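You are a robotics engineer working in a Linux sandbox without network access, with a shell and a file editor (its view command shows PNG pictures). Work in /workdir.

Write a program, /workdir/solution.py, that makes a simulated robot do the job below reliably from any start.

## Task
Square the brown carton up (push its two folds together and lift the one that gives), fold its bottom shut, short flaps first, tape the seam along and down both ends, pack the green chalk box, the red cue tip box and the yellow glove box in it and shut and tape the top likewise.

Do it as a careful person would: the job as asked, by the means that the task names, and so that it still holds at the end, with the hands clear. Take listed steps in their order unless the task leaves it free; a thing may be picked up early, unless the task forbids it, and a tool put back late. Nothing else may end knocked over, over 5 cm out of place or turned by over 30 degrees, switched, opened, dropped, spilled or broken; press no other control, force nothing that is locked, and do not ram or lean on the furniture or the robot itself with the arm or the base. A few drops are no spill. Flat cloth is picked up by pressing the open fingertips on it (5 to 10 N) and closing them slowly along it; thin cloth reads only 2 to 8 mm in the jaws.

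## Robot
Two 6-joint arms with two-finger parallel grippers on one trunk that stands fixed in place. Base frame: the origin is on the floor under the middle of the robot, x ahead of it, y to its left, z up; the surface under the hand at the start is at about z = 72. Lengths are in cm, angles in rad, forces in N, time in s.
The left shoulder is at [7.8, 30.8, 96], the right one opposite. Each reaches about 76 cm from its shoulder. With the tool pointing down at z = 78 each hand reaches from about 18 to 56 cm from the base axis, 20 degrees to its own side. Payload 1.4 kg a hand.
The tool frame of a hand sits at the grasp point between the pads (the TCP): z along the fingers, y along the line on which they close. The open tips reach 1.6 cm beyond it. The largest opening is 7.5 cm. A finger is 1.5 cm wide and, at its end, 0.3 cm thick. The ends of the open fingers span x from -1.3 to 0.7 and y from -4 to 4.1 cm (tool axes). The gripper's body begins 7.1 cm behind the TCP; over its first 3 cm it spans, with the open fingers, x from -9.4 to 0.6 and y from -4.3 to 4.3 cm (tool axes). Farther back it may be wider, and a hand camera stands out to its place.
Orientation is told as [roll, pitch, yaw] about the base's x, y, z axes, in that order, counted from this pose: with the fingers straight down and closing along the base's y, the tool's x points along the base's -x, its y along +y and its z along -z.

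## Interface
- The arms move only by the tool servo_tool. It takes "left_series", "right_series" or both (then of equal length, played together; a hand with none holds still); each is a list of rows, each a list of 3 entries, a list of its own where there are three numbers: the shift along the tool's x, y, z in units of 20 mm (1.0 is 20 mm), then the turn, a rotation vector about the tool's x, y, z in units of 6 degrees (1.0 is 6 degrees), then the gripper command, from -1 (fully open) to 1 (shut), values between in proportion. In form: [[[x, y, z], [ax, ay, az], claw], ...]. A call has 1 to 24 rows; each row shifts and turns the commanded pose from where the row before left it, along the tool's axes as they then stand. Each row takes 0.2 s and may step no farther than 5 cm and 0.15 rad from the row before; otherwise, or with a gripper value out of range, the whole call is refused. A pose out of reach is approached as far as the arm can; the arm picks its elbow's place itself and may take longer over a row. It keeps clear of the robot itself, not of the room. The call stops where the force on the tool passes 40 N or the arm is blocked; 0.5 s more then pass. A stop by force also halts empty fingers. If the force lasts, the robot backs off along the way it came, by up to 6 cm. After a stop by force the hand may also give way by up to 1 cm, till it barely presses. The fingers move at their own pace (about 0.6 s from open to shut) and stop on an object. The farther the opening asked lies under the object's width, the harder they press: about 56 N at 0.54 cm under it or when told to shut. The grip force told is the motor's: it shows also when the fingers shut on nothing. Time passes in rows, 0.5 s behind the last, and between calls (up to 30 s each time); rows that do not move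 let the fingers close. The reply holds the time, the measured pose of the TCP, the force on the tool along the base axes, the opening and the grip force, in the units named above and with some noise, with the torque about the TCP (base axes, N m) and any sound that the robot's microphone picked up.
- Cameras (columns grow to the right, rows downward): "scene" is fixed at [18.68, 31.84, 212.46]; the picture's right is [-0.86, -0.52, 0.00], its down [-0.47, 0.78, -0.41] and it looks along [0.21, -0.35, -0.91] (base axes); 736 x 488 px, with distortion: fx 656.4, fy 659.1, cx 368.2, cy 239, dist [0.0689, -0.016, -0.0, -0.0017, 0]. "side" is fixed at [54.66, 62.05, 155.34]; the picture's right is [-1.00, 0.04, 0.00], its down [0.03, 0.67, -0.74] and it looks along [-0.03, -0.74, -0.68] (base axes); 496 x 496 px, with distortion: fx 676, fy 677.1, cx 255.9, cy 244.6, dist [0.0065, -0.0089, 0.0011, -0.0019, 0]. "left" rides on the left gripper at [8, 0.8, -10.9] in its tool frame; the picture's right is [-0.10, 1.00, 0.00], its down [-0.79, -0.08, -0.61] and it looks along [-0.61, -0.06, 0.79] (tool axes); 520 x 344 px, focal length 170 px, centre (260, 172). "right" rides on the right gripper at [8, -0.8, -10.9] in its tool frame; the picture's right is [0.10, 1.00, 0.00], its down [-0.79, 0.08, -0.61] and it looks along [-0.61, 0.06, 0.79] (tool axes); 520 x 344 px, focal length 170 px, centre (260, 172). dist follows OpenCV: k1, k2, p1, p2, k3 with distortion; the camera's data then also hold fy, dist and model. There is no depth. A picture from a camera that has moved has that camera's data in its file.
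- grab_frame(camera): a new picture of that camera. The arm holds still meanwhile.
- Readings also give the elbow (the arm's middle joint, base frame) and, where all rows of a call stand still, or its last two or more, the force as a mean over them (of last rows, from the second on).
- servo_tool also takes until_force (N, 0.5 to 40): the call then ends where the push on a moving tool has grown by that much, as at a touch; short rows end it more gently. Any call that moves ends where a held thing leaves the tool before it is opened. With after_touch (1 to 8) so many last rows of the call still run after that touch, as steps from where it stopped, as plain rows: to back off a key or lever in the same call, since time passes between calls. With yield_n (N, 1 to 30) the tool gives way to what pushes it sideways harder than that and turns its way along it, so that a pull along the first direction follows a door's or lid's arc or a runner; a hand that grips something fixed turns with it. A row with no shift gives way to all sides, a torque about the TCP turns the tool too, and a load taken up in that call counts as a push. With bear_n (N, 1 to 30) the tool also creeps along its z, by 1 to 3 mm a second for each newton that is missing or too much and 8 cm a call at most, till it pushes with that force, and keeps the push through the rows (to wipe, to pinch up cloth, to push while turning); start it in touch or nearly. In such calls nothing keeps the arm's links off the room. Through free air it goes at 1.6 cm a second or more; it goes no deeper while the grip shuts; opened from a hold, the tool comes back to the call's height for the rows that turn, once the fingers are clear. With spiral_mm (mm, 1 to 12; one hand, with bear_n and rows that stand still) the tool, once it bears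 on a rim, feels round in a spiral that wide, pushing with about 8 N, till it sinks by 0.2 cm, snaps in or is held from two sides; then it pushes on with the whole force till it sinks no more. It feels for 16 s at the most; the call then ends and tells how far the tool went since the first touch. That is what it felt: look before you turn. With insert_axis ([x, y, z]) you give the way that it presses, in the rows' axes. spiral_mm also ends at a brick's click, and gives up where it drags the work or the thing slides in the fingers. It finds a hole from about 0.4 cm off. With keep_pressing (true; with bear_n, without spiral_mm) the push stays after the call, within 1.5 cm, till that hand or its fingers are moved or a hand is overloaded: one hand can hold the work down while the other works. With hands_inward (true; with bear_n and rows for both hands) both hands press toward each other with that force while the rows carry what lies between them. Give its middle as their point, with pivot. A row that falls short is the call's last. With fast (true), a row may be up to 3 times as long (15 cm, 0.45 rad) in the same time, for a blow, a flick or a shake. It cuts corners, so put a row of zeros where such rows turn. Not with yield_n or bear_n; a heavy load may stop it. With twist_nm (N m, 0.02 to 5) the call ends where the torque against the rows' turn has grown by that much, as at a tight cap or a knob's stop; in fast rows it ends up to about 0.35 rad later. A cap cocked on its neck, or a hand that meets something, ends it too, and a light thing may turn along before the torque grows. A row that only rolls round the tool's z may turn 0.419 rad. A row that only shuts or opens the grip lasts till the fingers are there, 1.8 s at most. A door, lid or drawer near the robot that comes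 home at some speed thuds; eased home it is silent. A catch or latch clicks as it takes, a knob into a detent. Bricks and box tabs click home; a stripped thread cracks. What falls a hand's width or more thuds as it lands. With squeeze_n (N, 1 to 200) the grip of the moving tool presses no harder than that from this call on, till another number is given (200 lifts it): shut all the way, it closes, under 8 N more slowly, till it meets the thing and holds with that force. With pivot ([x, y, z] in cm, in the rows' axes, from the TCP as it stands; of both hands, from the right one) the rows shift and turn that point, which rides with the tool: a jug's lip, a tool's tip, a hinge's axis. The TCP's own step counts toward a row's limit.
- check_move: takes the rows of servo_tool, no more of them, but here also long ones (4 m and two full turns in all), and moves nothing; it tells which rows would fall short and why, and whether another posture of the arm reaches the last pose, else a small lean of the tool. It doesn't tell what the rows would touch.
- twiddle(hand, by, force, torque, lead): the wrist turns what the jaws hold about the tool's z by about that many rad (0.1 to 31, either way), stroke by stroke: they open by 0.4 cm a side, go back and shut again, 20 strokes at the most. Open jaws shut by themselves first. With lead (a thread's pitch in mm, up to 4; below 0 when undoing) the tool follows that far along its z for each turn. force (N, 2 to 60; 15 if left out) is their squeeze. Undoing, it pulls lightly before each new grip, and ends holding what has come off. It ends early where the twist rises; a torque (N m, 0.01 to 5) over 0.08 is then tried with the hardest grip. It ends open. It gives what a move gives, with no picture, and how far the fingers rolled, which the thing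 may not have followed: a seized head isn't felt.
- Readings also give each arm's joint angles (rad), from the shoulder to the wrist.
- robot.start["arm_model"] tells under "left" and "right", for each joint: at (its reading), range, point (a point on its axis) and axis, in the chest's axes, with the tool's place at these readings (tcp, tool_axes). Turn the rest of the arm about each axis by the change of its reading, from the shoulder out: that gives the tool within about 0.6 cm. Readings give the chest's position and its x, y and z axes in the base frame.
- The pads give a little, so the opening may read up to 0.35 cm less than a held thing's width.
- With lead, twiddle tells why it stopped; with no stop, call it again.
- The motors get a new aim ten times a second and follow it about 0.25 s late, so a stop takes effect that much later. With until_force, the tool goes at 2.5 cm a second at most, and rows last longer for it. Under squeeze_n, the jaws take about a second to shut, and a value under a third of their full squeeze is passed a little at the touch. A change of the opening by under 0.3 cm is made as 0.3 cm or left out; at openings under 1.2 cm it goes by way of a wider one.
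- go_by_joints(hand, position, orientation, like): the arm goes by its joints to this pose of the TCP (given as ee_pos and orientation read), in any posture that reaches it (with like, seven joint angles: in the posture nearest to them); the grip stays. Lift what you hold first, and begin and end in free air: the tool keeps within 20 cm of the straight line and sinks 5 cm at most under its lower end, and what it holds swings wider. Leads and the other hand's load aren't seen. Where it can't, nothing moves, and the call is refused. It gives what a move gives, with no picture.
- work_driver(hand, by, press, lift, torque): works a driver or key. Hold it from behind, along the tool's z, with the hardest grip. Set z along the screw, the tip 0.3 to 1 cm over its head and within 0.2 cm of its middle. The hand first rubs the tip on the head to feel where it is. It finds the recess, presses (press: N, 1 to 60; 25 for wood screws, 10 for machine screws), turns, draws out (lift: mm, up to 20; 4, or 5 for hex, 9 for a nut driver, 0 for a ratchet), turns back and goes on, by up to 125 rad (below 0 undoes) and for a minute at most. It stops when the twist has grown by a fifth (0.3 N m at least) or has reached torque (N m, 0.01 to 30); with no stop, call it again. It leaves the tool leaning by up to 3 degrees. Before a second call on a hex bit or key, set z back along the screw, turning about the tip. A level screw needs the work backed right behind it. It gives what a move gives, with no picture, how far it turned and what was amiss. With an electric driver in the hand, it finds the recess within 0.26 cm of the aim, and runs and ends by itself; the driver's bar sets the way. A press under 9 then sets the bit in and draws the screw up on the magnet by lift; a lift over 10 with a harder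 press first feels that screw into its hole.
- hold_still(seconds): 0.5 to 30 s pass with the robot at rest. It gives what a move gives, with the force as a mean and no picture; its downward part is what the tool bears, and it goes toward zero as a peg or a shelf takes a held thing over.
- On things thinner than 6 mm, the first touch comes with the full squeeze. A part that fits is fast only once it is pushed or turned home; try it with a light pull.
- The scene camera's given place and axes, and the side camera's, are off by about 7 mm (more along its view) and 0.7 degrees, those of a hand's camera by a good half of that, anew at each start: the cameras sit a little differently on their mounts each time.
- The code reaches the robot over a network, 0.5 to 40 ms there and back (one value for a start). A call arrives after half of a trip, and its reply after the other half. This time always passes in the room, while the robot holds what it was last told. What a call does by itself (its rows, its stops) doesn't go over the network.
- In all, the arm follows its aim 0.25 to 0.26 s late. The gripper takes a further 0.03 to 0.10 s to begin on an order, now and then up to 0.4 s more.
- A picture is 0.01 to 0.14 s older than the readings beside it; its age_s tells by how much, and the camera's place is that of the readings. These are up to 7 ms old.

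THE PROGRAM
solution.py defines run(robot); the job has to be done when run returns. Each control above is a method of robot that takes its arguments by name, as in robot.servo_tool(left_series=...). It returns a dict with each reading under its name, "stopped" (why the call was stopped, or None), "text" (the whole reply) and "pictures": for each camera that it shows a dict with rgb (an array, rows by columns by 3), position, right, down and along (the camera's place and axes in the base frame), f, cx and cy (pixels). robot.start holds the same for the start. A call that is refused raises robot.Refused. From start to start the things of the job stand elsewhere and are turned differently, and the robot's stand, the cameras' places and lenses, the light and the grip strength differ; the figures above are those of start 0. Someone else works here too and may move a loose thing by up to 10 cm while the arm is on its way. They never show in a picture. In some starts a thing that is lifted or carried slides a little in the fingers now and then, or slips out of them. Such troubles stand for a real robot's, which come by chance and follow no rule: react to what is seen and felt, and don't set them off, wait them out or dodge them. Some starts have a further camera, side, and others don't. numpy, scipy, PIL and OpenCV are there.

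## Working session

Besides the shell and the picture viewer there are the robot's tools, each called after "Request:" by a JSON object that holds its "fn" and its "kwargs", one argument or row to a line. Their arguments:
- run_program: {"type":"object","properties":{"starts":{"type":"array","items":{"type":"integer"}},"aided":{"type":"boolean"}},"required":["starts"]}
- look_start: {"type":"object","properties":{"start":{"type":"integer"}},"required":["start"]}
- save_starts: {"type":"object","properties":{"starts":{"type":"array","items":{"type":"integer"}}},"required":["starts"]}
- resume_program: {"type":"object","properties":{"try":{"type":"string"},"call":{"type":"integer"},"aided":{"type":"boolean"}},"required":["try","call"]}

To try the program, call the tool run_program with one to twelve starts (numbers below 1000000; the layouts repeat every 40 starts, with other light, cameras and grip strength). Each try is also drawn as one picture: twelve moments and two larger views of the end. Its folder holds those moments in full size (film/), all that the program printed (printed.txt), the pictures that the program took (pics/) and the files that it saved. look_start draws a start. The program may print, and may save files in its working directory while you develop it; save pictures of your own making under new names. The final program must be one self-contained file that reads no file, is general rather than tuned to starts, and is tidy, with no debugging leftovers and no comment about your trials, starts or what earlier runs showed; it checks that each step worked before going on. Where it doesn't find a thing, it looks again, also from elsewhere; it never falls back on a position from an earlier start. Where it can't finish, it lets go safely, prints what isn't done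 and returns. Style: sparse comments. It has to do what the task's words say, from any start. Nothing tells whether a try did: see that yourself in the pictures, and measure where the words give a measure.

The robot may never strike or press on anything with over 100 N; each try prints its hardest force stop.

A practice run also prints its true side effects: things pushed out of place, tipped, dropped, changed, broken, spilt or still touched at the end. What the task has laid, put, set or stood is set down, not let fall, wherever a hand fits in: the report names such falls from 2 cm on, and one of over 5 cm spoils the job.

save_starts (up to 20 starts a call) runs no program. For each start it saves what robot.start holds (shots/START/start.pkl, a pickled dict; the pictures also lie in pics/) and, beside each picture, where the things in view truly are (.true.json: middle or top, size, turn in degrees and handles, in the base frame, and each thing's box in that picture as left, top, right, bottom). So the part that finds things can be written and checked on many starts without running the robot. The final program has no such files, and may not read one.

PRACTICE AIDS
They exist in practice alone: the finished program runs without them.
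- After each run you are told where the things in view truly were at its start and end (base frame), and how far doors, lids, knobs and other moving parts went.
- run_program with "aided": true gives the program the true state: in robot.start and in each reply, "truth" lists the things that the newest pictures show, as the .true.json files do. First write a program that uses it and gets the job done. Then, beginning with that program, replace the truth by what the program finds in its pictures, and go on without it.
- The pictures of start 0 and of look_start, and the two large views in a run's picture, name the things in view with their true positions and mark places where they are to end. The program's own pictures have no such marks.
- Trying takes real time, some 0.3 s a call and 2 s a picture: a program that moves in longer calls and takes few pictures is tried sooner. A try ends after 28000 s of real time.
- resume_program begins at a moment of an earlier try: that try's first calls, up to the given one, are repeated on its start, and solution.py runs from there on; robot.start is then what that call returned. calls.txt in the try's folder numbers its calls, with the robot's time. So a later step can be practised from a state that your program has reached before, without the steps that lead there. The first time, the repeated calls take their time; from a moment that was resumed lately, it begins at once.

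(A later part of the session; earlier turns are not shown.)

```bash
cd /workdir && cat src/a_geo.py src/b_arm.py
```

```text
"""Square up a flat carton, tape its bottom, pack three boxes in it and tape its top."""
import copy
import re
from collections import namedtuple

import cv2
import numpy as np
from numpy.linalg import norm
from scipy.optimize import minimize
from scipy.sparse import coo_matrix
from scipy.sparse.csgraph import connected_components, dijkstra
from scipy.spatial.transform import Rotation

DEG = np.pi / 180
X, Y, Z = np.eye(3)
TABLE = 72.0
HANDS = ('left', 'right')
OTHER = {'left': 'right', 'right': 'left'}


class Trouble(Exception):
    """A step has not worked."""


# ---------------------------------------------------------------- geometry

def vec(*values):
    return np.array(values, float)


def unit(v):
    return v / norm(v, axis=-1, keepdims=True)


def wrap(angle, period=360):
    return (angle + period / 2) % period - period / 2


def heading(degrees):
    return tilted(X, Y, degrees)


def bearing(v):
    return np.arctan2(v[..., 1], v[..., 0]) / DEG


def spin(axis, angle):
    i, j = (axis + 1) % 3, (axis + 2) % 3
    M = np.zeros(np.shape(angle) + (3, 3))
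    M[..., axis, axis] = 1
    M[..., i, i] = M[..., j, j] = np.cos(angle)
    M[..., j, i] = np.sin(angle)
    M[..., i, j] = -np.sin(angle)
    return M


def turn(axis, degrees):
    return Rotation.from_rotvec(axis * np.asarray(degrees)[..., None] * DEG).as_matrix()


def apply(R, v):
    return (R @ v[..., None])[..., 0]


def tilted(start, toward, degrees):
    angle = np.asarray(degrees)[..., None] * DEG
    return np.cos(angle) * start + np.sin(angle) * toward


def combinations(*choices):
    return [column.ravel() for column in np.meshgrid(*choices, indexing='ij')]


def rotvec(R):
    return Rotation.from_matrix(R).as_rotvec()


def frame(z, x=None, y=None):
    z = unit(z)
    y = unit(np.cross(z, np.cross(y, z) if x is None else x))
    return np.stack(np.broadcast_arrays(np.cross(y, z), y, z), -1)


def cone(axis, leans, rolls=16):
    """Tool orientations whose z leans from the axis by the given angles, in all directions and rolls."""
    base, found = frame(axis, x=vec(1, .01, .02)), []
    for lean in leans:
        for way in np.linspace(0, 360, max(1, round(24 * np.sin(lean * DEG))), endpoint=False):
            found.append(base @ turn(heading(way), lean) @ spin(2, np.arange(rolls) * 2 * np.pi / rolls))
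    return np.concatenate(found)


def near(R, most):
    """Orientations within so many degrees of R, and what share of that each is off."""
    grid = np.transpose(combinations(*[np.linspace(-1, 1, 9)] * 3))
    grid = grid[norm(grid, axis=1) <= 1]
    return R @ turn(grid, most), norm(grid, axis=1)


def place(P, R, points):
    return P[..., None, :] + points @ np.swapaxes(R, -1, -2)


def block(middle, a, b, c):
    """A box given by its middle and three half edges."""
    return np.array([middle, a, b, c], float)


SIGNS = np.array([[1, i, j, k] for i in (-1, 1) for j in (-1, 1) for k in (-1, 1)], float)


def distance(points, blocks):
    """From each point to the nearest block; below zero inside one."""
    flat = points.reshape(-1, 3).T.astype(np.float32)
    best = np.full(flat.shape[1], 99, np.float32)
    for b in np.asarray(blocks, np.float32):
        half = norm(b[1:], axis=1, keepdims=True)
        d = abs(b[1:] / half @ (flat - b[0][:, None])) - half
        best = np.minimum(best, np.sqrt((np.maximum(d, 0) ** 2).sum(0)) + np.minimum(d.max(0), 0))
    return best.reshape(points.shape[:-1])


# ---------------------------------------------------------------- the arms' model

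SIDE = {'left': -1, 'right': 1}
BASE = {h: vec(6, -30 * SIDE[h], 96) for h in HANDS}
LOW = vec(-2.583, -1.536, .035, -1.536, .035, -2.059)
HIGH = vec(3.019, 2.059, 3.054, 1.536, 3.107, 2.059)
# Set by the calibration: true less read joint angles, and how far each arm's base lies from its place.
OFFSET = {h: np.zeros(6) for h in HANDS}
SHIFT = {h: np.zeros(3) for h in HANDS}
STIFFNESS = vec(80, 80, 80, 10, 10, 10)
FRICTION = vec(.42, .9, .65, .7, .6, .6) * DEG
FRICTION_LOADED = vec(.4, 1., 1.2, 1.3, 1.2, 1.3) * DEG
UPPER, FORE, WRIST, TOOL = 26.4, vec(24.5, 0, 6), 7.4, vec(4.4, 0, 16.63)
AHEAD = spin(1, np.pi / 2)
TIP = vec(-.1, 0, 1.6)
PLATE = block(vec(-7.3, 0, 83.65), 20 * X, 39.7 * Y, 1.65 * Z)
TRUNK = [PLATE] + [block(BASE[h] - 5 * Z, 4.4 * X, 4.4 * Y, 6 * Z) for h in HANDS]
TOP = block(vec(0, 0, TABLE - 50), 300 * X, 300 * Y, 50 * Z)

# Balls (x, y, z, radius) round the robot's parts.
HAND_BALLS = vec([0, 0, 0, 1.2], [-1.5, 0, -3.5, 2.5], [-2, 2, -8, 2.6], [-2, -2, -8, 2.6], [-7, 2, -8, 2.6],
                 [-7, -2, -8, 2.6], [-4.4, 0, -12.5, 3.2], [8, 0, -10.9, 2.6], [4, 0, -10, 2.6])
FORE_BALLS = vec([0, 0, 0, 5.5], [3.5, 0, 3.5, 4.6], [10, 0, 5.5, 4.6], [15, 0, 6.5, 4], [19.5, 0, 7, 4],
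                 [24.5, 0, 6, 5.5])
WRIST_BALLS = vec([3.7, 0, 4.4, 3.9], [7.7, 0, 6.8, 3.7], [7, 0, -.3, 3.4])
UPPER_BALLS = vec([0, 0, -8, 4], [0, 0, -15, 4])
GUARD_BALLS = vec([-3.9, 0, -5.8, 10.3], [8.6, 0, -13.8, 4.9], [-4.4, 0, -16.63, 6.5])
BODY_BALLS = vec(*([x, y, -8.6, 1.6] for x in (-7.9, -4.4, -.9) for y in (-2.8, 0, 2.8)), [-4.4, 0, -12.5, 3.3],
                 [8, .6, -11.2, 1.8], [8, -.6, -11.2, 1.8], [5.3, 0, -11.2, 1], [2.6, 0, -11.2, 1])
FINGER_BALLS = vec([.3, .15, 1.3, .3], [-.7, .15, 1.3, .3], [.2, .3, -.4, .4], [0, .45, -2.2, .55], [0, .55, -4, .65],
                   [0, .65, -5.8, .75], [-1.9, .3, 0, .4], [-3.2, .4, -1.4, .5], [-4.5, .45, -2.7, .55],
                   [-6.5, .55, -3.6, .65], [-8.7, .6, -4.6, .7], [-8.7, .65, -6.3, .75])
NOTHING = np.zeros((0, 4))

Chain = namedtuple('Chain', 'P R turret upper fore wrist shoulder elbow bend cuff')


def chain(h, Q):
    g, q = SIDE[h], np.moveaxis(Q, -1, 0)
    turret, pitch = spin(2, g * q[0]), q[1] + q[2] - np.pi / 2
    upper, fore, wrist = (turret @ spin(1, a) for a in (q[1], pitch, pitch + q[3]))
    shoulder = BASE[h] + SHIFT[h] + 2 * turret[..., 0]
    elbow = shoulder + UPPER * upper[..., 2]
    bend = elbow + fore @ FORE
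    cuff = bend + WRIST * wrist[..., 0]
    R = wrist @ spin(2, -g * (q[4] - np.pi / 2)) @ spin(0, g * q[5]) @ AHEAD
    return Chain(cuff + R @ TOOL, R, turret, upper, fore, wrist, shoulder, elbow, bend, cuff)


def slack(h, Q):
    return np.minimum(Q - OFFSET[h] - LOW, HIGH - Q + OFFSET[h]).min(-1)


def limited(h, Q, margin=0):
    return np.clip(Q, LOW + OFFSET[h] + margin, HIGH + OFFSET[h] - margin)


def joints(h, P, R):
    """Inverse kinematics: the joint angles, and the margin (rad) to their limits and to full stretch."""
    g, fore = SIDE[h], norm(FORE)
    W = P - R @ TOOL - BASE[h] - SHIFT[h]
    swing = np.arctan2(W[..., 1], W[..., 0])
    N = spin(2, -swing) @ R @ AHEAD.T
    yaw, roll = np.arcsin(np.clip(N[..., 1, 0], -1, 1)), np.arctan2(-N[..., 1, 2], N[..., 1, 1])
    pitch = (np.arctan2(-N[..., 2, 0], N[..., 0, 0]) + 2) % (2 * np.pi) - 2
    r, z = np.hypot(W[..., 0], W[..., 1]) - 2 - WRIST * np.cos(pitch), W[..., 2] + WRIST * np.sin(pitch)
    span = np.hypot(r, z)
    knee = np.arccos(np.clip((span ** 2 - UPPER ** 2 - fore ** 2) / (2 * UPPER * fore), -1, 1))
    lift = np.arctan2(r, z) - np.arctan2(fore * np.sin(knee), UPPER + fore * np.cos(knee))
    knee = knee + np.arctan2(FORE[2], FORE[0])
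    Q = np.stack([g * swing, lift, knee, pitch - lift - knee + np.pi / 2, np.pi / 2 - g * yaw, g * roll], -1)
    return Q, np.minimum(slack(h, Q), (UPPER + fore - span) / 8)


def spring(h, c, force, moment=0):
    """How far the soft joints must be led ahead for the tool to exert a force and a moment about the TCP."""
    y = c.turret[..., 1]
    axes = np.stack([SIDE[h] * c.turret[..., 2], y, y, y, -SIDE[h] * c.wrist[..., 2], SIDE[h] * c.R[..., 2]], -2)
    arms = c.P[..., None, :] - np.stack([BASE[h] + 0 * c.P, c.shoulder, c.elbow, c.bend, c.cuff, c.cuff], -2)
    torques = np.cross(arms / 100, force[..., None, :]) + (moment + 0 * force)[..., None, :]
    return (axes * torques).sum(-1) / STIFFNESS


def balls(P, R, local):
    centres = place(P, R, local[:, :3])
    return np.concatenate([centres, np.broadcast_to(local[:, 3:], centres.shape[:-1] + (1,))], -1)


def links(c):
    return np.concatenate([balls(c.elbow, c.fore, FORE_BALLS), balls(c.bend, c.wrist, WRIST_BALLS),
                           balls(c.elbow, c.upper, UPPER_BALLS)], -2)


def hull(c, held=NOTHING):
    return np.concatenate([balls(c.P, c.R, np.vstack([HAND_BALLS, held])), links(c)], -2)


def skin(c, opening, held=NOTHING):
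    finger = FINGER_BALLS + [0, opening / 2, 0, 0]
    return balls(c.P, c.R, np.vstack([finger, finger * [1, -1, 1, 1], BODY_BALLS, held]))


def room(B, blocks):
    return (distance(B[..., :3], blocks) - B[..., 3]).min(-1)


def apart(A, B):
    gaps = norm(A[..., :, None, :3] - B[..., None, :, :3], axis=-1) - A[..., :, None, 3] - B[..., None, :, 3]
    return gaps.min((-1, -2))


def guard(h, Q):
    """The room left before the robot, going by its readings, refuses to come nearer to its own trunk."""
    c = chain(h, Q - OFFSET[h])
    return np.minimum(room(balls(c.P - SHIFT[h], c.R, GUARD_BALLS), TRUNK), distance(c.bend - SHIFT[h], [PLATE]) - 5)


def tcp(point, R, push=None):
    """The TCP that puts the fingertips at a point; with a push, the corner of them that leads."""
    if push is None:
        return point - R @ TIP
    lead = np.clip(4 * apply(np.swapaxes(R, -1, -2), unit(push)), -1, 1) * [.75, .3, 0]
    return point - apply(R, lead + TIP)


Stage = namedtuple('Stage', 'P R blocks opening force held', defaults=(0, 0 * Z, NOTHING))
Options = namedtuple('Options', 'index room cost hulls')


def worth(spare):
    return np.minimum(spare, 2.5) + 30 * np.minimum(spare - .3, 0)


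def rate(h, stages, cost=0, keep=60):
    """Rank candidate hand poses (the first axis of each stage) by cost and by the least room they leave."""
    n = max(len(s.P) if s.P.ndim > 1 else 1 for s in stages)
    found = [joints(h, np.broadcast_to(s.P, (n, 3)), np.broadcast_to(s.R, (n, 3, 3))) for s in stages]
    index, cost = np.arange(n), cost + np.zeros(n)
    spare = np.minimum(3, 10 * np.min([margin for _, margin in found], 0))

    def prune(most):
        order = np.argsort(cost[index] - worth(spare))[:most]
        order = order[spare[order] > min(0, spare.max() - .5)]
        return index[order], spare[order]

    led = []
    index, spare = prune(n)
    for s, (Q, _) in zip(stages, found):
        led.append(Q.copy())
        if s.force.any():
            led[-1][index] += spring(h, chain(h, Q[index]), s.force)
            spare = np.minimum(spare, np.minimum(10 * slack(h, led[-1][index]), guard(h, led[-1][index])) + .5)
        spare = np.minimum(spare, guard(h, Q[index]))
    for s, (Q, _) in zip(stages, found):
        index, spare = prune(1500)
        c = chain(h, Q[index])
        spare = np.minimum(spare, np.minimum(room(links(c), s.blocks), 3 * room(skin(c, s.opening, s.held), s.blocks)))
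    index, spare = prune(keep)
    return Options(index, spare, cost[index], [hull(chain(h, Q[index]), s.held) for s, Q in zip(stages, led)])


def pair(first, second, together):
    """The best two options and their room, given which of their stages happen together."""
    gap = np.min([apart(first.hulls[i][:, None], second.hulls[j][None]) for i, j in together], 0)
    a, b = first.room[:, None], second.room[None]
    spare = np.minimum(gap - 1, np.minimum(a, b))
    value = worth(spare) + .1 * (a + b) + .03 * np.minimum(gap, 8) - first.cost[:, None] - second.cost
    i, j = np.unravel_index(value.argmax(), value.shape)
    return first.index[i], second.index[j], spare[i, j]
# ---------------------------------------------------------------- motion

Way = namedtuple('Way', 'p R opening force at', defaults=(None,) * 5)
Load = namedtuple('Load', 'weight centre balls')
EMPTY = Load(0, 0 * Z, NOTHING)


class Arms:
    """Moves the hands in true coordinates, allowing for joint offsets, friction, loads and pushes."""

    def __init__(self, robot):
        self.robot, self.read, self.heard = robot, dict(robot.start), []
        self.load = {h: EMPTY for h in HANDS}
        self.opening = {h: self.read[h + '_opening'] for h in HANDS}
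        self.sent, self.aim, self.drag, self.wrench, self.unsure = {}, {}, {}, {}, {}
        for h in HANDS:
            self.reset(h)

    def angles(self, h):
        return np.delete(self.read[h + '_joint angles'], 2) + OFFSET[h]

    def reset(self, h):
        self.sent[h], self.aim[h] = self.angles(h) - OFFSET[h], self.angles(h)
        self.drag[h], self.wrench[h], self.unsure[h] = np.zeros(6), np.zeros(6), True

    def correct(self, h, offset, shift):
        self.aim[h] = self.aim[h] + offset
        OFFSET[h], SHIFT[h] = OFFSET[h] + offset, SHIFT[h] + shift

    def pose(self, h):
        return chain(h, self.angles(h))[:2]

    def goal(self, h):
        return chain(h, self.aim[h])[:2]

    def hull(self, h):
        return hull(chain(h, self.angles(h)), self.load[h].balls)

    def width(self, h):
        return self.read[h + '_opening']

    def note(self, reply):
        self.read.update({k: v for k, v in reply.items() if k != 'pictures'})
        self.heard += [sound.strip() for sound in str(reply.get('heard') or '').split(',') if sound]

    def wait(self, seconds):
        self.note(self.robot.hold_still(seconds=seconds))

    def lead(self, h, Q, wrenches):
        """The joint commands under which the arm comes to the true angles Q and exerts the wrenches."""
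        c, load, drags = chain(h, Q), self.load[h], []
        for step in np.diff(np.vstack([self.aim[h], Q]), axis=0):
            drags.append(np.clip((drags[-1] if drags else self.drag[h]) + step / (.3 * DEG), -1, 1))
        weight = load.weight * Z
        free = Q + (FRICTION_LOADED if load.weight > 2 else FRICTION) * drags
        free += spring(h, c, weight + 0 * c.P, np.cross(c.R @ load.centre / 100, weight))
        tries = free + np.linspace(1, 0, 11)[:, None, None] * spring(h, c, wrenches[:, :3], wrenches[:, 3:])
        tries = limited(h, tries, .01)
        allowed = guard(h, tries) > 0
        allowed[-1] = True
        return tries[allowed.argmax(0), np.arange(len(Q))] - OFFSET[h], drags[-1]

    def play(self, tracks, **options):
        """Run tracks of (true joint angles, opening, wrench), one a hand."""
        tracks = {h: [np.array(column) for column in zip(*track)] for h, track in tracks.items()}
        led, needs = {}, []
        for h, (Q, _, wrenches) in tracks.items():
            commands, self.drag[h] = self.lead(h, Q, wrenches)
            led[h] = np.vstack([self.sent[h], commands])
            c = chain(h, led[h])
            needs += [norm(np.diff(c.P, axis=0), axis=1) / 4.5,
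                      norm(rotvec(np.swapaxes(c.R[:-1], 1, 2) @ c.R[1:]), axis=1) / .135]
        parts = np.maximum(np.ceil(np.max(needs, 0)), 1).astype(int)
        steps = [(i, (k + 1) / n) for i, n in enumerate(parts) for k in range(n)]
        for first in range(0, len(steps), 24):
            batch, rows, sent = steps[first:first + 24], {}, {}
            for h, (_, openings, _) in tracks.items():
                sent[h] = np.array([self.sent[h]] + [led[h][i] * (1 - u) + led[h][i + 1] * u for i, u in batch])
                c = chain(h, sent[h])
                back = np.swapaxes(c.R[:-1], 1, 2)
                shifts = (back @ np.diff(c.P, axis=0)[..., None])[..., 0] / 2
                turns = rotvec(back @ c.R[1:]) / (6 * DEG)
                rows[h + '_series'] = [[s.tolist(), t.tolist(), float(np.clip(1 - openings[i] / 3.75, -1, 1))]
                                       for s, t, (i, _) in zip(shifts, turns, batch)]
            try:
                reply = self.robot.servo_tool(**rows, **options)
            except self.robot.Refused as refusal:
                raise Trouble(str(refusal))
            self.note(reply)
            why = reply['stopped'] or next((f'{key}: {reply[key]}' for key in reply if 'out of reach' in key), '')
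            row = re.search(r'row (\d+)', why)
            done = min(int(row[1]), len(batch)) if row else len(batch)
            end = batch[done - 1][0]
            for h, (Q, openings, wrenches) in tracks.items():
                self.sent[h], self.aim[h] = sent[h][done], Q[end]
                self.opening[h], self.wrench[h] = openings[end], wrenches[end]
                if reply['stopped']:
                    self.reset(h)
                elif why.startswith(h):
                    self.sent[h], self.unsure[h] = sent[h][done - 1:done + 1].mean(0), True
            if 'left the tool' in why and not any(self.load[h].weight for h in tracks):
                return self.play({h: list(zip(*track))[end:] for h, track in tracks.items()}, **options)
            if why:
                raise Trouble(why)

    def move(self, step=2.5, swing=.09, rows=1, squeeze=None, **hands):
        """Lead hands in straight lines through ways; what a way leaves out stays as it is."""
        hands = {h: [ways] if isinstance(ways, Way) else ways for h, ways in hands.items()}
        now = {h: (*self.goal(h), self.opening[h], self.wrench[h]) for h in hands}
        tracks = {h: [] for h in hands}
        for i in range(max(map(len, hands.values()))):
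            then, count = {}, rows
            for h, ways in hands.items():
                way = ways[i] if i < len(ways) else Way()
                p, R, opening = (old if new is None else new for old, new in zip(now[h], way[:3]))
                wrench = now[h][3]
                if way.force is not None:
                    wrench = np.r_[way.force, np.cross(0 * Z if way.at is None else way.at - p, way.force) / 100]
                then[h] = p, R, opening, wrench
                count = max(count, norm(p - now[h][0]) / step, norm(rotvec(now[h][1].T @ R)) / swing,
                            norm((wrench - now[h][3])[:3]) / 1.5, norm((wrench - now[h][3])[3:]) / .3)
            count = int(np.ceil(count - 1e-6))
            u = np.arange(1, count + 1)[:, None] / count
            for h in hands:
                (p0, R0, _, w0), (p1, R1, opening, w1) = now[h], then[h]
                Q = joints(h, p0 + (p1 - p0) * u, R0 @ Rotation.from_rotvec(rotvec(R0.T @ R1) * u).as_matrix())[0]
                if norm(chain(h, Q[-1]).P - p1) > 3 or slack(h, Q).min() < -.15:
                    raise Trouble(f'the {h} hand cannot reach')
                tracks[h] += [(limited(h, q), opening, w0 + (w1 - w0) * k) for q, k in zip(Q, u)]
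            now = then
        self.play(tracks, **({} if squeeze is None else {'squeeze_n': squeeze}))

    def grip(self, h, opening, squeeze=200):
        self.move(rows=4 if opening else 7, squeeze=squeeze, **{h: Way(opening=opening)})

    def glide(self, **routes):
        """Follow routes of joint angles through free air; hands given together arrive together."""
        fine, count = {}, 1
        for h, route in routes.items():
            points = np.vstack([self.aim[h]] + list(route))
            Q = np.vstack([np.linspace(a, b, 20) for a, b in zip(points, points[1:])])
            c = chain(h, Q)
            pace = np.max([norm(np.diff(c.P, axis=0), axis=1) / 3.6, abs(np.diff(Q, axis=0)).max(1) / .11,
                           norm(rotvec(np.swapaxes(c.R[:-1], 1, 2) @ c.R[1:]), axis=1) / .11], 0)
            fine[h] = Q, np.r_[0, np.cumsum(pace + 1e-9)] * (1.25 if self.load[h].weight else 1)
            count = max(count, int(np.ceil(fine[h][1][-1])))
        u = np.r_[np.arange(1, count) / count, 1 - .35 / count, 1]
        self.play({h: [(q, self.opening[h], np.zeros(6)) for q in np.transpose([np.interp(u * t[-1], t, j) for j in Q.T])]
                   for h, (Q, t) in fine.items()})
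        for h in routes:
            if self.unsure[h] and not self.load[h].weight:
                self.sent[h], self.unsure[h] = self.angles(h) - OFFSET[h] + FRICTION * self.drag[h], False
                self.play({h: [(self.aim[h], self.opening[h], np.zeros(6))]})

    def route(self, h, goal, blocks, other, opening, seed):
        """Joint angles that lead to the goal, and by how much they lack the room that is wanted."""
        rng, start, held, weights = np.random.default_rng(seed), self.aim[h], self.load[h].balls, vec(1.5, 1.5, 1.2, .8, .8, .4)
        blocks = list(blocks) + [TOP]

        def clear(Q):
            c = chain(h, Q)
            body = np.concatenate([skin(c, opening, held), links(c)], -2)
            return np.stack([room(body, blocks), np.minimum(guard(h, Q), room(body, [PLATE])) + 1,
                             apart(hull(c, held), other) - .5], -1)

        ends = clear(np.array([start, goal])) - .3

        def lack(Q):
            eased = [e + 5 * norm((Q - q) * weights, axis=-1)[..., None] for e, q in zip(ends, (start, goal))]
            return np.maximum(np.minimum(3, np.minimum(*eased)) - clear(Q), 0).max(-1)

        nodes = []
        for q, far in ((start, goal), (goal, start)):
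            c, size = chain(h, q), rng.uniform(.2, 1, (120, 1))
            shifts = size * (5 * rng.normal(size=(120, 3)) + 7 * Z - rng.uniform(0, 12, (120, 1)) * c.R[:, 2])
            near = joints(h, c.P + shifts, np.broadcast_to(c.R, (120, 3, 3)))[0]
            nodes.append(near + (far - q) * rng.uniform(0, .6, (120, 6)) * (rng.random((120, 1)) < .5))
        between = start + (goal - start) * rng.random((160, 6)) + rng.normal(size=(160, 6)) * [.25, .2, .3, .3, .25, .2]
        nodes = limited(h, np.vstack(nodes + [between - rng.random((160, 1)) * [0, .5, .2, 0, 0, 0]]), .08)
        nodes = np.vstack([start, goal, nodes[np.argsort(lack(nodes) + .01 * rng.random(len(nodes)))[:130]]])
        length = norm((nodes[:, None] - nodes) * weights, axis=-1)
        cost, known, best = length + .1, {}, (np.inf, None, None)
        for _ in range(120):
            before, path = dijkstra(cost, indices=1, return_predecessors=True)[1], [0]
            while path[-1] != 1:
                path.append(before[path[-1]])
            edges = list(zip(path, path[1:]))
            fresh = [e for e in edges if e not in known]
            for i, j in fresh:
                known[i, j] = known[j, i] = lack(np.linspace(nodes[i], nodes[j], int(length[i, j] * 16) + 3)).max()
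                cost[i, j] = cost[j, i] = length[i, j] + .1 + 4 * known[i, j]
            total = sum(cost[e] for e in edges)
            if total < best[0]:
                best = total, nodes[path[1:]], max(known[e] for e in edges)
            if not fresh:
                break
        return best[1:]

    def travel(self, h, goal, blocks, opening=None):
        """Go through free air to a way, or to joint angles."""
        if isinstance(goal, Way):
            opening, (goal, margin) = goal.opening, joints(h, goal.p, goal.R)
            if margin < -.03:
                raise Trouble(f'the {h} hand cannot reach')
        opening = self.opening[h] if opening is None else opening
        why = 'no free way'
        for seed in range(3):
            route, lack = self.route(h, limited(h, goal), blocks, self.hull(OTHER[h]),
                                     max(opening, self.width(h)), seed)
            if lack < 1.6 + .4 * seed:
                self.opening[h] = opening
                try:
                    return self.glide(**{h: route})
                except Trouble as trouble:
                    why = str(trouble)
                    if 'out of reach' not in why:
                        raise
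        raise Trouble(f'{h} hand: {why}')
```

```bash
cd /workdir && cat src/d_fit.py src/e_things.py src/g_bench.py
```

```text
# ---------------------------------------------------------------- finding things

# Hue (degrees), its tolerance and half the usual saturation.
PAINTS = {'brown': (44.5, 10.5, .19), 'yellow': (22, 12, .2), 'red': (85, 11, .25), 'green': (-63, 22, .14),
          'tape': (40, 12, .5)}
GRID = np.stack(np.meshgrid(np.arange(-5., 95), np.arange(-75., 55), [TABLE], indexing='ij'), -1)[:, :, 0]


class Sight:
    """What the pixels of a view speak for: from -1 (against) to 1 (for), and 0 where something is in the way."""

    def __init__(self, view, white):
        self.view, self.maps, hulls = view, {}, []
        for h, (angles, width, held) in view.arms.items():
            c = chain(h, angles + OFFSET[h])
            body = skin(c, width, held)
            hulls += ([body[norm(body[:, :3] - view.C, axis=1) > 6] + [0, 0, 0, .25], links(c)] if h == view.camera
                      else [body + [0, 0, 0, .6], hull(c)])
        hulls, blocks = np.vstack(hulls), [PLATE * [[1], [1.04], [1.02], [1.3]]] + TRUNK[1:]
        rows, columns = view.rgb.shape[:2]
        pixels = np.stack(np.meshgrid(np.arange(1.5, columns, 4), np.arange(1.5, rows, 4)), -1)
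        self.rays = (view.rays(pixels.reshape(-1, 2)) @ view.A.T).reshape(*pixels.shape[:2], 3)
        away = hulls[:, :3] - view.C
        far = norm(away, axis=1)
        wide = np.sqrt(np.maximum(1 - ((hulls[:, 3] + .015 * far) / far) ** 2, 0))
        self.hidden = (self.rays @ unit(away[wide > 0]).T > wide[wide > 0]).any(-1) | (self.depth(blocks) < np.inf)
        r, g, b = np.moveaxis(cv2.GaussianBlur(view.rgb.astype(np.float32), (0, 0), .6) / np.float32(unit(white) * 3 ** .5), -1, 0)
        self.level = (r + g + b) / 3
        self.hue, self.strength = np.arctan2(r - g, g - b) / DEG, np.hypot(r - g, g - b) / (self.level + 10)
        middle = self.depth([block(vec(36, -5, TABLE), 18 * X, 28 * Y, .1 * Z)]) < np.inf
        plain = self.level[self.shown(self.hidden | ~middle) & (self.strength < .08)]
        self.level /= np.percentile(plain, 75) if len(plain) > 200 else white.mean()

    def depth(self, blocks):
        found = np.full(self.rays.shape[:2], np.inf)
        for b in blocks:
            dual = np.linalg.inv(b[1:])
            start, pace = (self.view.C - b[0]) @ dual, self.rays @ dual + 1e-9
            enter, leave = ((-np.sign(pace) - start) / pace).max(-1), ((np.sign(pace) - start) / pace).min(-1)
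            found = np.where(np.maximum(enter, 0) < leave, np.minimum(found, enter), found)
        return found

    def shown(self, hidden):
        return cv2.resize(np.float32(hidden), self.level.shape[::-1]) < .3

    def shows(self, point, radius):
        """How well the surroundings of a point are seen."""
        spots = np.int32(self.view.project(point + radius * heading(np.arange(0, 360, 30))) // 4)
        within = ((spots >= 0) & (spots < self.hidden.shape[::-1])).all(1)
        free = ~self.hidden[spots[within, 1], spots[within, 0]]
        return free.sum() * self.view.f[0] / (norm(point - self.view.C) + 20) * (self.view.A[:, 2] @ (point - self.view.C) > 0)

    def map(self, paint, blocks=(), far=1e3):
        """Blocks nearer than `far` hide what is sought; those behind it may look like it, and so count less."""
        if paint not in self.maps:
            if paint == 'table':
                value = np.minimum(2 - self.strength / .07, (self.level - .52) / .1)
            elif paint == 'black':
                value = np.minimum(2 - self.strength / .15, (.45 - self.level) / .12)
            else:
                hue, tolerance, half = PAINTS[paint]
                value = np.minimum(2 * self.strength / half - 2, (tolerance - abs(self.hue - hue)) / 3)
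                if paint in BOXES:
                    label = self.strength < .2, np.maximum(self.level - 1.1, .4 - self.level) / .1 - 1
                    value = np.where(label[0], np.maximum(value, np.minimum(label[1], 0)), value)
            self.maps[paint] = np.clip(value, -1, 1).astype(np.float32)
        depth = self.depth(blocks)
        votes = self.maps[paint] * self.shown(self.hidden | (depth < far))
        return np.where(self.shown(depth < np.inf), votes, np.minimum(votes, .3 * votes))


def heat(sights, paint, height, blocks=()):
    """The mean vote of the sights over the table's grid, at a height above it."""
    total, count = 0, .5
    for sight in sights:
        where = np.float32(sight.view.project(GRID + height * Z))
        vote = cv2.remap(sight.map(paint, blocks), where, None, cv2.INTER_LINEAR)
        total, count = total + vote, count + (vote != 0)
    return np.float32(total / count)


def peak(votes, size):
    return GRID[np.unravel_index(cv2.blur(votes, (size, size)).argmax(), votes.shape)]


Fit = namedtuple('Fit', 'x fill seen')


def fit(sights, shape, guess, spread, blocks=(), rounds=22, count=50):
    """The numbers x for which shape(x), convex polygons by paint, best covers that paint in the sights.

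    Also gives the balance of the votes inside the outline, and in how many views' worth it is seen."""
    rng, guess, spread = np.random.default_rng(0), vec(*guess), vec(*spread)
    first = shape(guess[None])
    middle, layers = np.mean([polygons[0].mean((0, 1)) for polygons in first.values()], 0), []
    for sight in sights:
        far = norm(middle - sight.view.C)
        if (middle - sight.view.C) @ sight.view.A[:, 2] > .4 * far:
            layers += [(sight.view, paint, sight.map(paint, blocks, far), far / sight.view.f[0]) for paint in first]

    def cover(corners, votes):
        low = np.clip(corners.min((0, 1)) // 16, 0, votes.shape[::-1])
        part = votes[low[1]:max(corners[..., 1].max() // 16 + 2, 0), low[0]:max(corners[..., 0].max() // 16 + 2, 0)]
        mask = np.zeros(part.shape, np.uint8)
        for polygon in np.int32(corners - 16 * low) if part.size else ():
            cv2.fillConvexPoly(mask, polygon, 1, cv2.LINE_8, 4)
        return part[mask.view(bool)]

    mean, cov = guess, np.diag(spread ** 2)
    for k in range(rounds):
        tries = mean + rng.normal(size=(count * (3 if k < 2 else 1), len(mean))) @ np.linalg.cholesky(cov).T
        drawn, score = shape(tries), -.3 * (((tries - guess) / spread) ** 2).sum(1)
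        for view, paint, votes, scale in layers:
            score += [cover(corners, votes).sum() * scale * .2 for corners in np.int32(16 * view.project(drawn[paint]))]
        best = tries[np.argsort(-score)[:count // 5]]
        step, mean = best - mean, best.mean(0)
        cov = .45 * cov + .55 * (.3 * step.T @ step / len(best) + .7 * np.cov(best.T)) + 1e-6 * np.diag(spread ** 2)
    drawn, total, shown, seen = shape(mean[None]), 0, 1e-6, 0
    for view, paint, votes, scale in layers:
        corners = view.project(drawn[paint][0])
        inside = cover(np.int32(16 * corners), votes)
        total, shown = total + np.sign(inside).sum() * scale, shown + np.count_nonzero(inside) * scale
        seen += np.count_nonzero(inside) / max(cv2.contourArea(cv2.convexHull(np.float32(corners.reshape(-1, 2)))), 1)
    return Fit(mean, total / shown, seen / len(first))


def posed(x, points):
    """Points of a thing whose first three numbers are its x, y and turn."""
    R = spin(2, x[:, 2] * DEG)
    return np.c_[x[:, :2], np.full(len(x), TABLE)][:, None, None] + points @ np.swapaxes(R, 1, 2)[:, None]


def faces(middle, size):
    corners = SIGNS[:, 1:] * size / 2 + middle
    return corners[[[1, 3, 7, 5], [0, 1, 3, 2], [4, 5, 7, 6], [0, 1, 5, 4], [2, 3, 7, 6]]]


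def disc(middle, radius):
    """A level disc as four-cornered pieces."""
    rim = middle + radius * heading(np.arange(18) * 20)
    return rim[[[i, i + 1, 16 - i, 17 - i] for i in range(8)]]


BOXES = {'green': vec(10.5, 5.4, 2.8), 'red': vec(9, 5, 3), 'yellow': vec(12, 5.6, 3.4)}


def table_corner(sights):
    """The table's near left corner, and the direction that leads away from its front edge."""
    votes = np.max([heat(sights, paint, 0) for paint in ('table', 'brown', 'green', 'yellow')], 0)
    near = (norm(GRID[..., :2] - [42, 8], axis=-1) < 36) & (GRID[..., 0] > 16)
    cells, votes = GRID[near], votes[near]

    def loss(x):
        inside = (cells - [x[0], x[1], TABLE]) @ np.array([heading(x[2]), heading(x[2] - 90)]).T
        return -votes @ (1 + np.tanh(inside)).prod(1)

    x = min((minimize(loss, [45, y, -45], method='Powell') for y in (10, 25)), key=lambda found: found.fun).x
    return vec(x[0], x[1], TABLE), heading(x[2])


def leaflet(points):
    """The blocks of the tent-shaped leaflet, from the spots on its face."""
    points = points[(points[:, 2] > TABLE + 5) & (points[:, 2] < TABLE + 27) & (norm(points[:, :2], axis=1) < 110)]
    best = 0, None, None
    for angle in np.arange(-90, 0, .5):
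        foot = points @ heading(angle) - .364 * (points[:, 2] - TABLE)
        counts, edges = np.histogram(foot, 400, (0, 100))
        counts = np.convolve(counts, np.ones(5), 'same')
        best = max(best, (counts.max(), angle, abs(foot - edges[counts.argmax()]) < .9), key=lambda b: b[0])
    if best[0] < 100:
        return []
    away, along, face = heading(best[1]), heading(best[1] + 90), points[best[2]]
    middle = (np.median(face @ away - .364 * (face[:, 2] - TABLE)) * away + TABLE * Z
              + np.percentile(face @ along, [1.5, 98.5]).mean() * along)
    slope = 13.25 * Z + 4.82 * away
    back = 4 * unit(np.cross(slope, along)) * np.sign(np.cross(slope, along) @ away)
    return [block(middle + slope + back, 22 * along, slope, back), block(middle + 15 * away + 13.25 * Z, 22 * along, 5 * away, 13.25 * Z)]



# ---------------------------------------------------------------- the things on the table

class Thing:
    """Something whose numbers x begin with its place and turn on the table."""
    turns, ahead = (0, -22, 22), 0

    def __init__(self, x):
        self.x = vec(*x)

    @property
    def at(self):
        return vec(self.x[0], self.x[1], TABLE)

    @property
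    def axes(self):
        return spin(2, self.x[2] * DEG)

    def but(self, values, first=0):
        """A copy with some of the numbers changed."""
        other = copy.copy(self)
        other.x = np.r_[self.x[:first], values, self.x[first + np.size(values):]]
        return other

    def blocks(self):
        return [b @ self.axes.T + [self.at, 0 * Z, 0 * Z, 0 * Z] for b in self.parts()]

    def outline(self, x=None):
        """Points round its foot, for any number of poses."""
        x = self.x if x is None else x
        return place(x[..., :1] * X + x[..., 1:2] * Y + (TABLE + 1) * Z, spin(2, x[..., 2] * DEG), self.rim())

    def rim(self):
        corners = np.vstack([SIGNS @ b for b in self.parts()])
        low, high = corners.min(0), corners.max(0)
        ring = np.array([[low[0], low[1], 0], [high[0], low[1], 0], [high[0], high[1], 0], [low[0], high[1], 0]])
        return np.vstack([np.linspace(a, b, int(norm(b - a) / 2.5) + 2) for a, b in zip(ring, np.roll(ring, 1, 0))])

    def gap(self, x):
        """How far (cm) its ends lie from where they would be at x."""
        return norm(self.outline() - self.outline(x), axis=-1).max(-1)


class Box(Thing):
    spread, turns, across, least, floor = (1, 1, 12), (0, 45, 90, 135), 5, .25, 0

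    def __init__(self, paint):
        super().__init__([0, 0, 0])
        self.name, self.paint, self.size = paint + ' box', paint, BOXES[paint]
        self.height = self.size[2]

    def parts(self):
        return [block((self.floor + self.height / 2) * Z, *np.diag(self.size / 2))]

    def shape(self, x):
        return {self.paint: posed(x, faces((self.floor + self.height / 2) * Z, self.size))}


def ring(*circles):
    """The four-cornered pieces of a surface through circles (radius, height) round the z axis."""
    rims = [radius * heading(np.arange(0, 361, 24)) + height * Z for radius, height in circles]
    return np.concatenate([np.stack([a[:-1], a[1:], b[1:], b[:-1]], 1) for a, b in zip(rims, rims[1:])])


TAPE_ROLL = ring((3.8, 5.4), (5.4, 5.4))


class Gun(Thing):
    """It lies on its side; its axes start under the roll's middle, with x toward the nose."""
    name, paint, spread, height, across, least = 'tape gun', 'tape', (1, 1, 8), 4, 10, .25

    def parts(self):
        return [block(2.8 * Z, 5.4 * heading(a), 3.1 * heading(a + 90), 2.8 * Z) for a in (0, 60, 120)] + [
            block(vec(8.2, -4.6, 2.9), 4.2 * X, 2.6 * Y, 2.9 * Z), block(vec(-11.7, -2.6, 2.2), 6.7 * X, Y, 2.2 * Z)]

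    def rim(self):
        return np.vstack([5.4 * heading(np.arange(0, 360, 30)), np.linspace([-6, -2.6, 0], [-18.4, -2.6, 0], 5),
                          vec([5, -6.5, 0], [8.5, -7, 0], [12.3, -7, 0], [12.3, -4.5, 0], [9, -2, 0])])

    def shape(self, x):
        return {'red': posed(x, np.concatenate([disc(5.45 * Z, 3.75), faces(vec(-12.3, -2.6, 2.9), vec(12, 1.9, 2.8))])),
                'tape': posed(x, TAPE_ROLL),
                'black': posed(x, faces(vec(11.15, -5.95, 2.9), vec(2.1, 2.1, 5.2)))}


class Carton(Thing):
    """Made of sheets, each given by its middle and two half edges."""
    name, paint, least = 'carton', 'brown', .55

    def parts(self):
        return [block(m, a, b, .2 * unit(np.cross(a, b))) for m, a, b in zip(*(s[0] for s in self.sheets(self.x[None])))]

    def shape(self, x):
        m, a, b = self.sheets(x)
        return {'brown': posed(x, np.stack([m - a - b, m + a - b, m + a + b, m - a + b], -2))}


class Lying(Carton):
    """On its front wall, whose middle is its place; x[3] is how far its end walls have risen."""
    spread, height, across, ahead = (1, 1, 3, 2), .8, 22, 7.5

    def sheets(self, x):
        rise = tilted(X, Z, x[:, 3])
        end = (11 + .3 * rise[:, 2:]) * X
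        ring = np.stack([.8 * Z - end, -end, end, end + 15 * rise + .8 * Z, 15 * rise + .8 * Z - end, .8 * Z - end], 1)
        return (ring[:, 1:] + ring[:, :-1]) / 2, np.diff(ring, axis=1) / 2, np.broadcast_to(12.55 * Y, (len(x), 5, 3))


class Standing(Carton):
    """x[3] is its skew, and x[4:] are the angles of its upper flaps: the short ones, then the long ones."""
    spread, height, across = (1, 1, 4, 3, 8, 8, 10, 10), 8, 16

    def __init__(self, x, upright=False):
        super().__init__(x)
        self.upright, self.top = upright, 10.7 if upright else 18.1

    def sheets(self, x):
        long, short = np.broadcast_to(11.3 * X, (len(x), 3)), 7.7 * heading(x[:, 3] - 90)
        out, along = np.stack([long, -long, short, -short], 1), np.stack([short, -short, -long, long], 1)
        flap, wall = 3.75 * tilted(Z, unit(np.cross(along, Z)), x[:, 4:]), 0 * out + self.top / 2 * Z
        hinge = out * [.98, .97, 1] + (self.top - vec(.7, .7, .3, .3))[:, None] * Z
        found = [(out + wall, along, wall), (hinge + flap, .96 * along, flap)]
        if self.upright:
            found.append((0 * out[:, :1] + .6 * Z, long[:, None], short[:, None]))
        return [np.concatenate(column, 1) for column in zip(*found)]

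    def rim(self):
        return Thing.rim(self.but([0, 90, 90, 90, 90], 3))

    def side(self, k):
        """The outward direction of wall k, and the middle of its flap's crease."""
        d = heading(self.x[2] + (0, 180, -90, 90)[k])
        return d, self.at + (11.1 * d + (self.top - .8) * Z if k < 2 else 7.4 * d + (self.top - .4) * Z)

    def on_flap(self, k, angle, radius, gap):
        """A point over the outer face of flap k, and that face's direction."""
        d, crease = self.side(k)
        face = tilted(d, Z, angle)
        return crease + radius * tilted(Z, -d, angle) + gap * face, face


# ---------------------------------------------------------------- keeping track of the table

# Joint angles from which the hand cameras see the table from many sides; the last ones are the arms' rest.
TOUR = {'left': vec([.21, -.35, 2.18, .69, .85, -1.83], [.31, .71, .62, 1.42, .96, -1.59], [.74, -.03, 1.65, 1.06, 1.61, -1.8],
                    [1.1, -.55, 2.46, .4, 2.14, -1.68], [.4, -.05, 1.74, .76, 1.26, .23], [.51, .72, .58, 1.35, 1.24, -.08],
                    [.12, .48, 1.13, 1.41, .8, 1.74], [.33, -.47, 2.37, .36, 1.07, 1.66], [1.04, -.6, 2.5, .19, 1.72, 1.39],
                    [.15, .28, 1.3, 1.18, 1.33, -.3], [.05, 0, 1.65, 1.15, 1, -.2]),
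        'right': vec([.19, -.09, 1.63, 1.09, 1.33, -.15], [1.05, -.56, 2.17, .99, 2.1, -.2], [.95, -.4, 1.98, 1.4, 2.12, 1.71],
                     [.1, .23, 1.27, 1.41, 1.56, 1.88], [-.56, -.05, 1.85, 1.32, .7, 1.82], [-.6, -.2, 1.7, 1.5, 1.6, 1.5],
                     [-.5, .05, 1.45, 1.5, 1.6, -1.5], [.13, .43, 1.09, 1.36, 1.5, -1.88], [.71, -.46, 2.12, .91, 1.95, -1.86],
                     [-.57, -.5, 2.1, 1.19, .88, -1.77], [-.35, -.1, 1.72, 1.35, .95, -.7])}
UNSEEN = block(vec(70, 0, 85), 55 * X, 150 * Y, 13 * Z)
EYE, GAZE = vec(8, 0, -10.9), unit(vec(-.22, 0, 1))


class Bench:
    """What lies where."""

    def __init__(self, arms):
        self.arms, self.eyes, self.white = arms, Eyes(arms), {}
        self.carton, self.gun, self.boxes = Lying([0, 0, -135, 2]), Gun([0, 0, -45]), [Box(paint) for paint in BOXES]
        self.fixed, self.loose = [TOP, UNSEEN], []
        self.scene = vec(*arms.robot.start['pictures']['scene']['position'])

    def blocks(self, *without):
        return self.fixed + [b for thing in self.loose if thing not in without for b in thing.blocks()]

    def inside(self, points):
        """How far points lie from the table's front edge and from its left one."""
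        return (points - self.corner) @ self.inward.T

    def safe(self, points):
        return self.inside(points).min((-1, -2)) + 2

    def tour(self):
        arms, views = self.arms, []
        for h in HANDS:
            p = arms.goal(h)[0]
            arms.move(**{h: Way(vec(*p[:2], max(p[2], 103.5)) + 3 * unit((BASE[h] - p) * [1, 1, 0]))})
        for h in HANDS:
            arms.travel(h, TOUR[h][-1], [UNSEEN])
        for h in HANDS:
            for angles in TOUR[h]:
                arms.travel(h, angles, [UNSEEN])
                views.append(self.eyes.shoot(h))
        return views + [self.eyes.shoot('scene')]

    def survey(self):
        views = self.tour()
        points = self.eyes.calibrate(views)
        for camera in (*HANDS, 'scene'):
            plain = np.vstack([cv2.remap(view.rgb, np.float32(view.project(GRID[25:55, 50:90])), None, 1).reshape(-1, 3)
                               for view in views if view.camera == camera]).astype(float)
            self.white[camera] = np.median(plain[(plain.min(1) > 70) & (plain.max(1) < 1.3 * plain.min(1))], 0)
        sights = [Sight(view, self.white[view.camera]) for view in views]
        self.corner, away = table_corner(sights)
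        self.furnish(away, leaflet(points))
        back, along = np.moveaxis(self.inside(GRID), -1, 0)
        table = (back > 0) & (back < 42) & (along > 0)
        for thing, where in ((self.carton, table & (along < 60)), (self.gun, table & (along > 45) & (GRID[..., 1] < -20)),
                             *((box, table & (along < 35)) for box in self.boxes)):
            self.find(thing, sights, where)
            self.loose.append(thing)
        self.fence()

    def furnish(self, away, tent):
        """Beyond the table's left edge there is a rail, and at its back the leaflet."""
        along = np.cross(away, Z)
        self.inward = np.array([away, along])
        self.fixed = [TOP, block(self.corner + 30 * away - 30.5 * along, 90 * away, 30 * along, 9 * Z)] + (
            tent or [block(self.corner + 50 * away + 40 * along, 12 * away, 30 * along, 27 * Z)])

    def fence(self):
        """What lies beyond the gun is not part of the job."""
        away, along = self.inward
        self.fixed.append(block(self.corner + 40 * away + (self.inside(self.gun.at)[1] + 42) * along, 40 * away, 30 * along, 7 * Z))

    def search(self, thing, sights, where):
        blocks = self.blocks(thing)[1:]
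        at = peak(np.where(where, heat(sights, thing.paint, thing.height, blocks), np.float32(-1)), thing.across)
        sights = sorted(sights, key=lambda sight: -sight.shows(at + thing.height * Z, thing.across / 2))[:6]
        tries = [fit(sights, thing.shape, [*(at - thing.ahead * heading(yaw))[:2], yaw, *thing.x[3:]],
                     2.5 * vec(*thing.spread), blocks, 10) for yaw in thing.x[2] + vec(*thing.turns)]
        return fit(sights, thing.shape, max(tries, key=lambda found: found.fill).x, thing.spread, blocks)

    def find(self, thing, sights, where):
        found = self.search(thing, sights, where)
        thing.x = found.x
        if found.fill < thing.least:
            self.look(thing)

    def glance(self, thing, doubt=1):
        """Find a thing anew from where the hands are; gives how far off it was, or None if it is not seen well."""
        sights = [Sight(self.eyes.shoot(camera), self.white[camera]) for camera in (*HANDS, 'scene')]
        found = fit(sights, thing.shape, thing.x, doubt * vec(*thing.spread), self.blocks(thing)[1:])
        if found.fill < thing.least + .15 or thing.gap(found.x) > 3:
            other = self.search(thing, sights, norm(GRID - thing.at - thing.ahead * thing.axes[:, 0], axis=-1) < 16)
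            found = other if other.fill > found.fill + .03 else found
        if found.fill < thing.least or found.seen < .5:
            return None
        off, thing.x = thing.gap(found.x), found.x
        return off

    def watch(self, h, thing, avoid=NOTHING, variant=0):
        """Take a hand to where its camera sees a thing and the scene camera still does."""
        arms, point = self.arms, thing.at + thing.height * Z + thing.ahead * thing.axes[:, 0]
        R = cone(-Z, (0, 15, 30, 45, 60), 8)
        i, far = combinations(range(len(R)), vec(20, 27) + thing.across)
        R, gaze = R[i], R[i] @ GAZE
        P = point - far[:, None] * gaze - R @ EYE
        wanted = unit(heading(SIDE[h] * (70 + 40 * variant)) - 1.3 * Z)
        cost = 3 * (1 - gaze @ wanted) + .2 * norm(joints(h, P, R)[0] - arms.aim[h], axis=1)
        load = arms.load[h]
        options = rate(h, [Stage(P, R, self.blocks() + [PLATE], 7.5, 0 * Z, load.balls)], cost, 200)
        hulls, line = options.hulls[0], unit(self.scene - point)
        aside = (norm(np.cross(hulls[..., :3] - point, line), axis=-1) - hulls[..., 3]).min(1)
        spare = np.minimum(options.room, apart(hulls, np.vstack([arms.hull(OTHER[h]), avoid])) - 2)
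        best = (worth(spare) - options.cost + .15 * np.minimum(aside, thing.across)).argmax()
        i = options.index[best]
        goal = Way(P[i], R[i], None if load.weight else 7.5) if spare[best] > 0 else TOUR[h][-1]
        arms.travel(h, goal, self.blocks())

    def look(self, thing, doubt=1.5):
        """Look at a thing with all cameras, and again from elsewhere if it is not seen well."""
        for variant in (0, -1, 1):
            for h in HANDS:
                self.watch(h, thing, variant=variant)
            if self.glance(thing, doubt) is not None:
                return
        raise Trouble(f'the {thing.name} is not to be seen')
```

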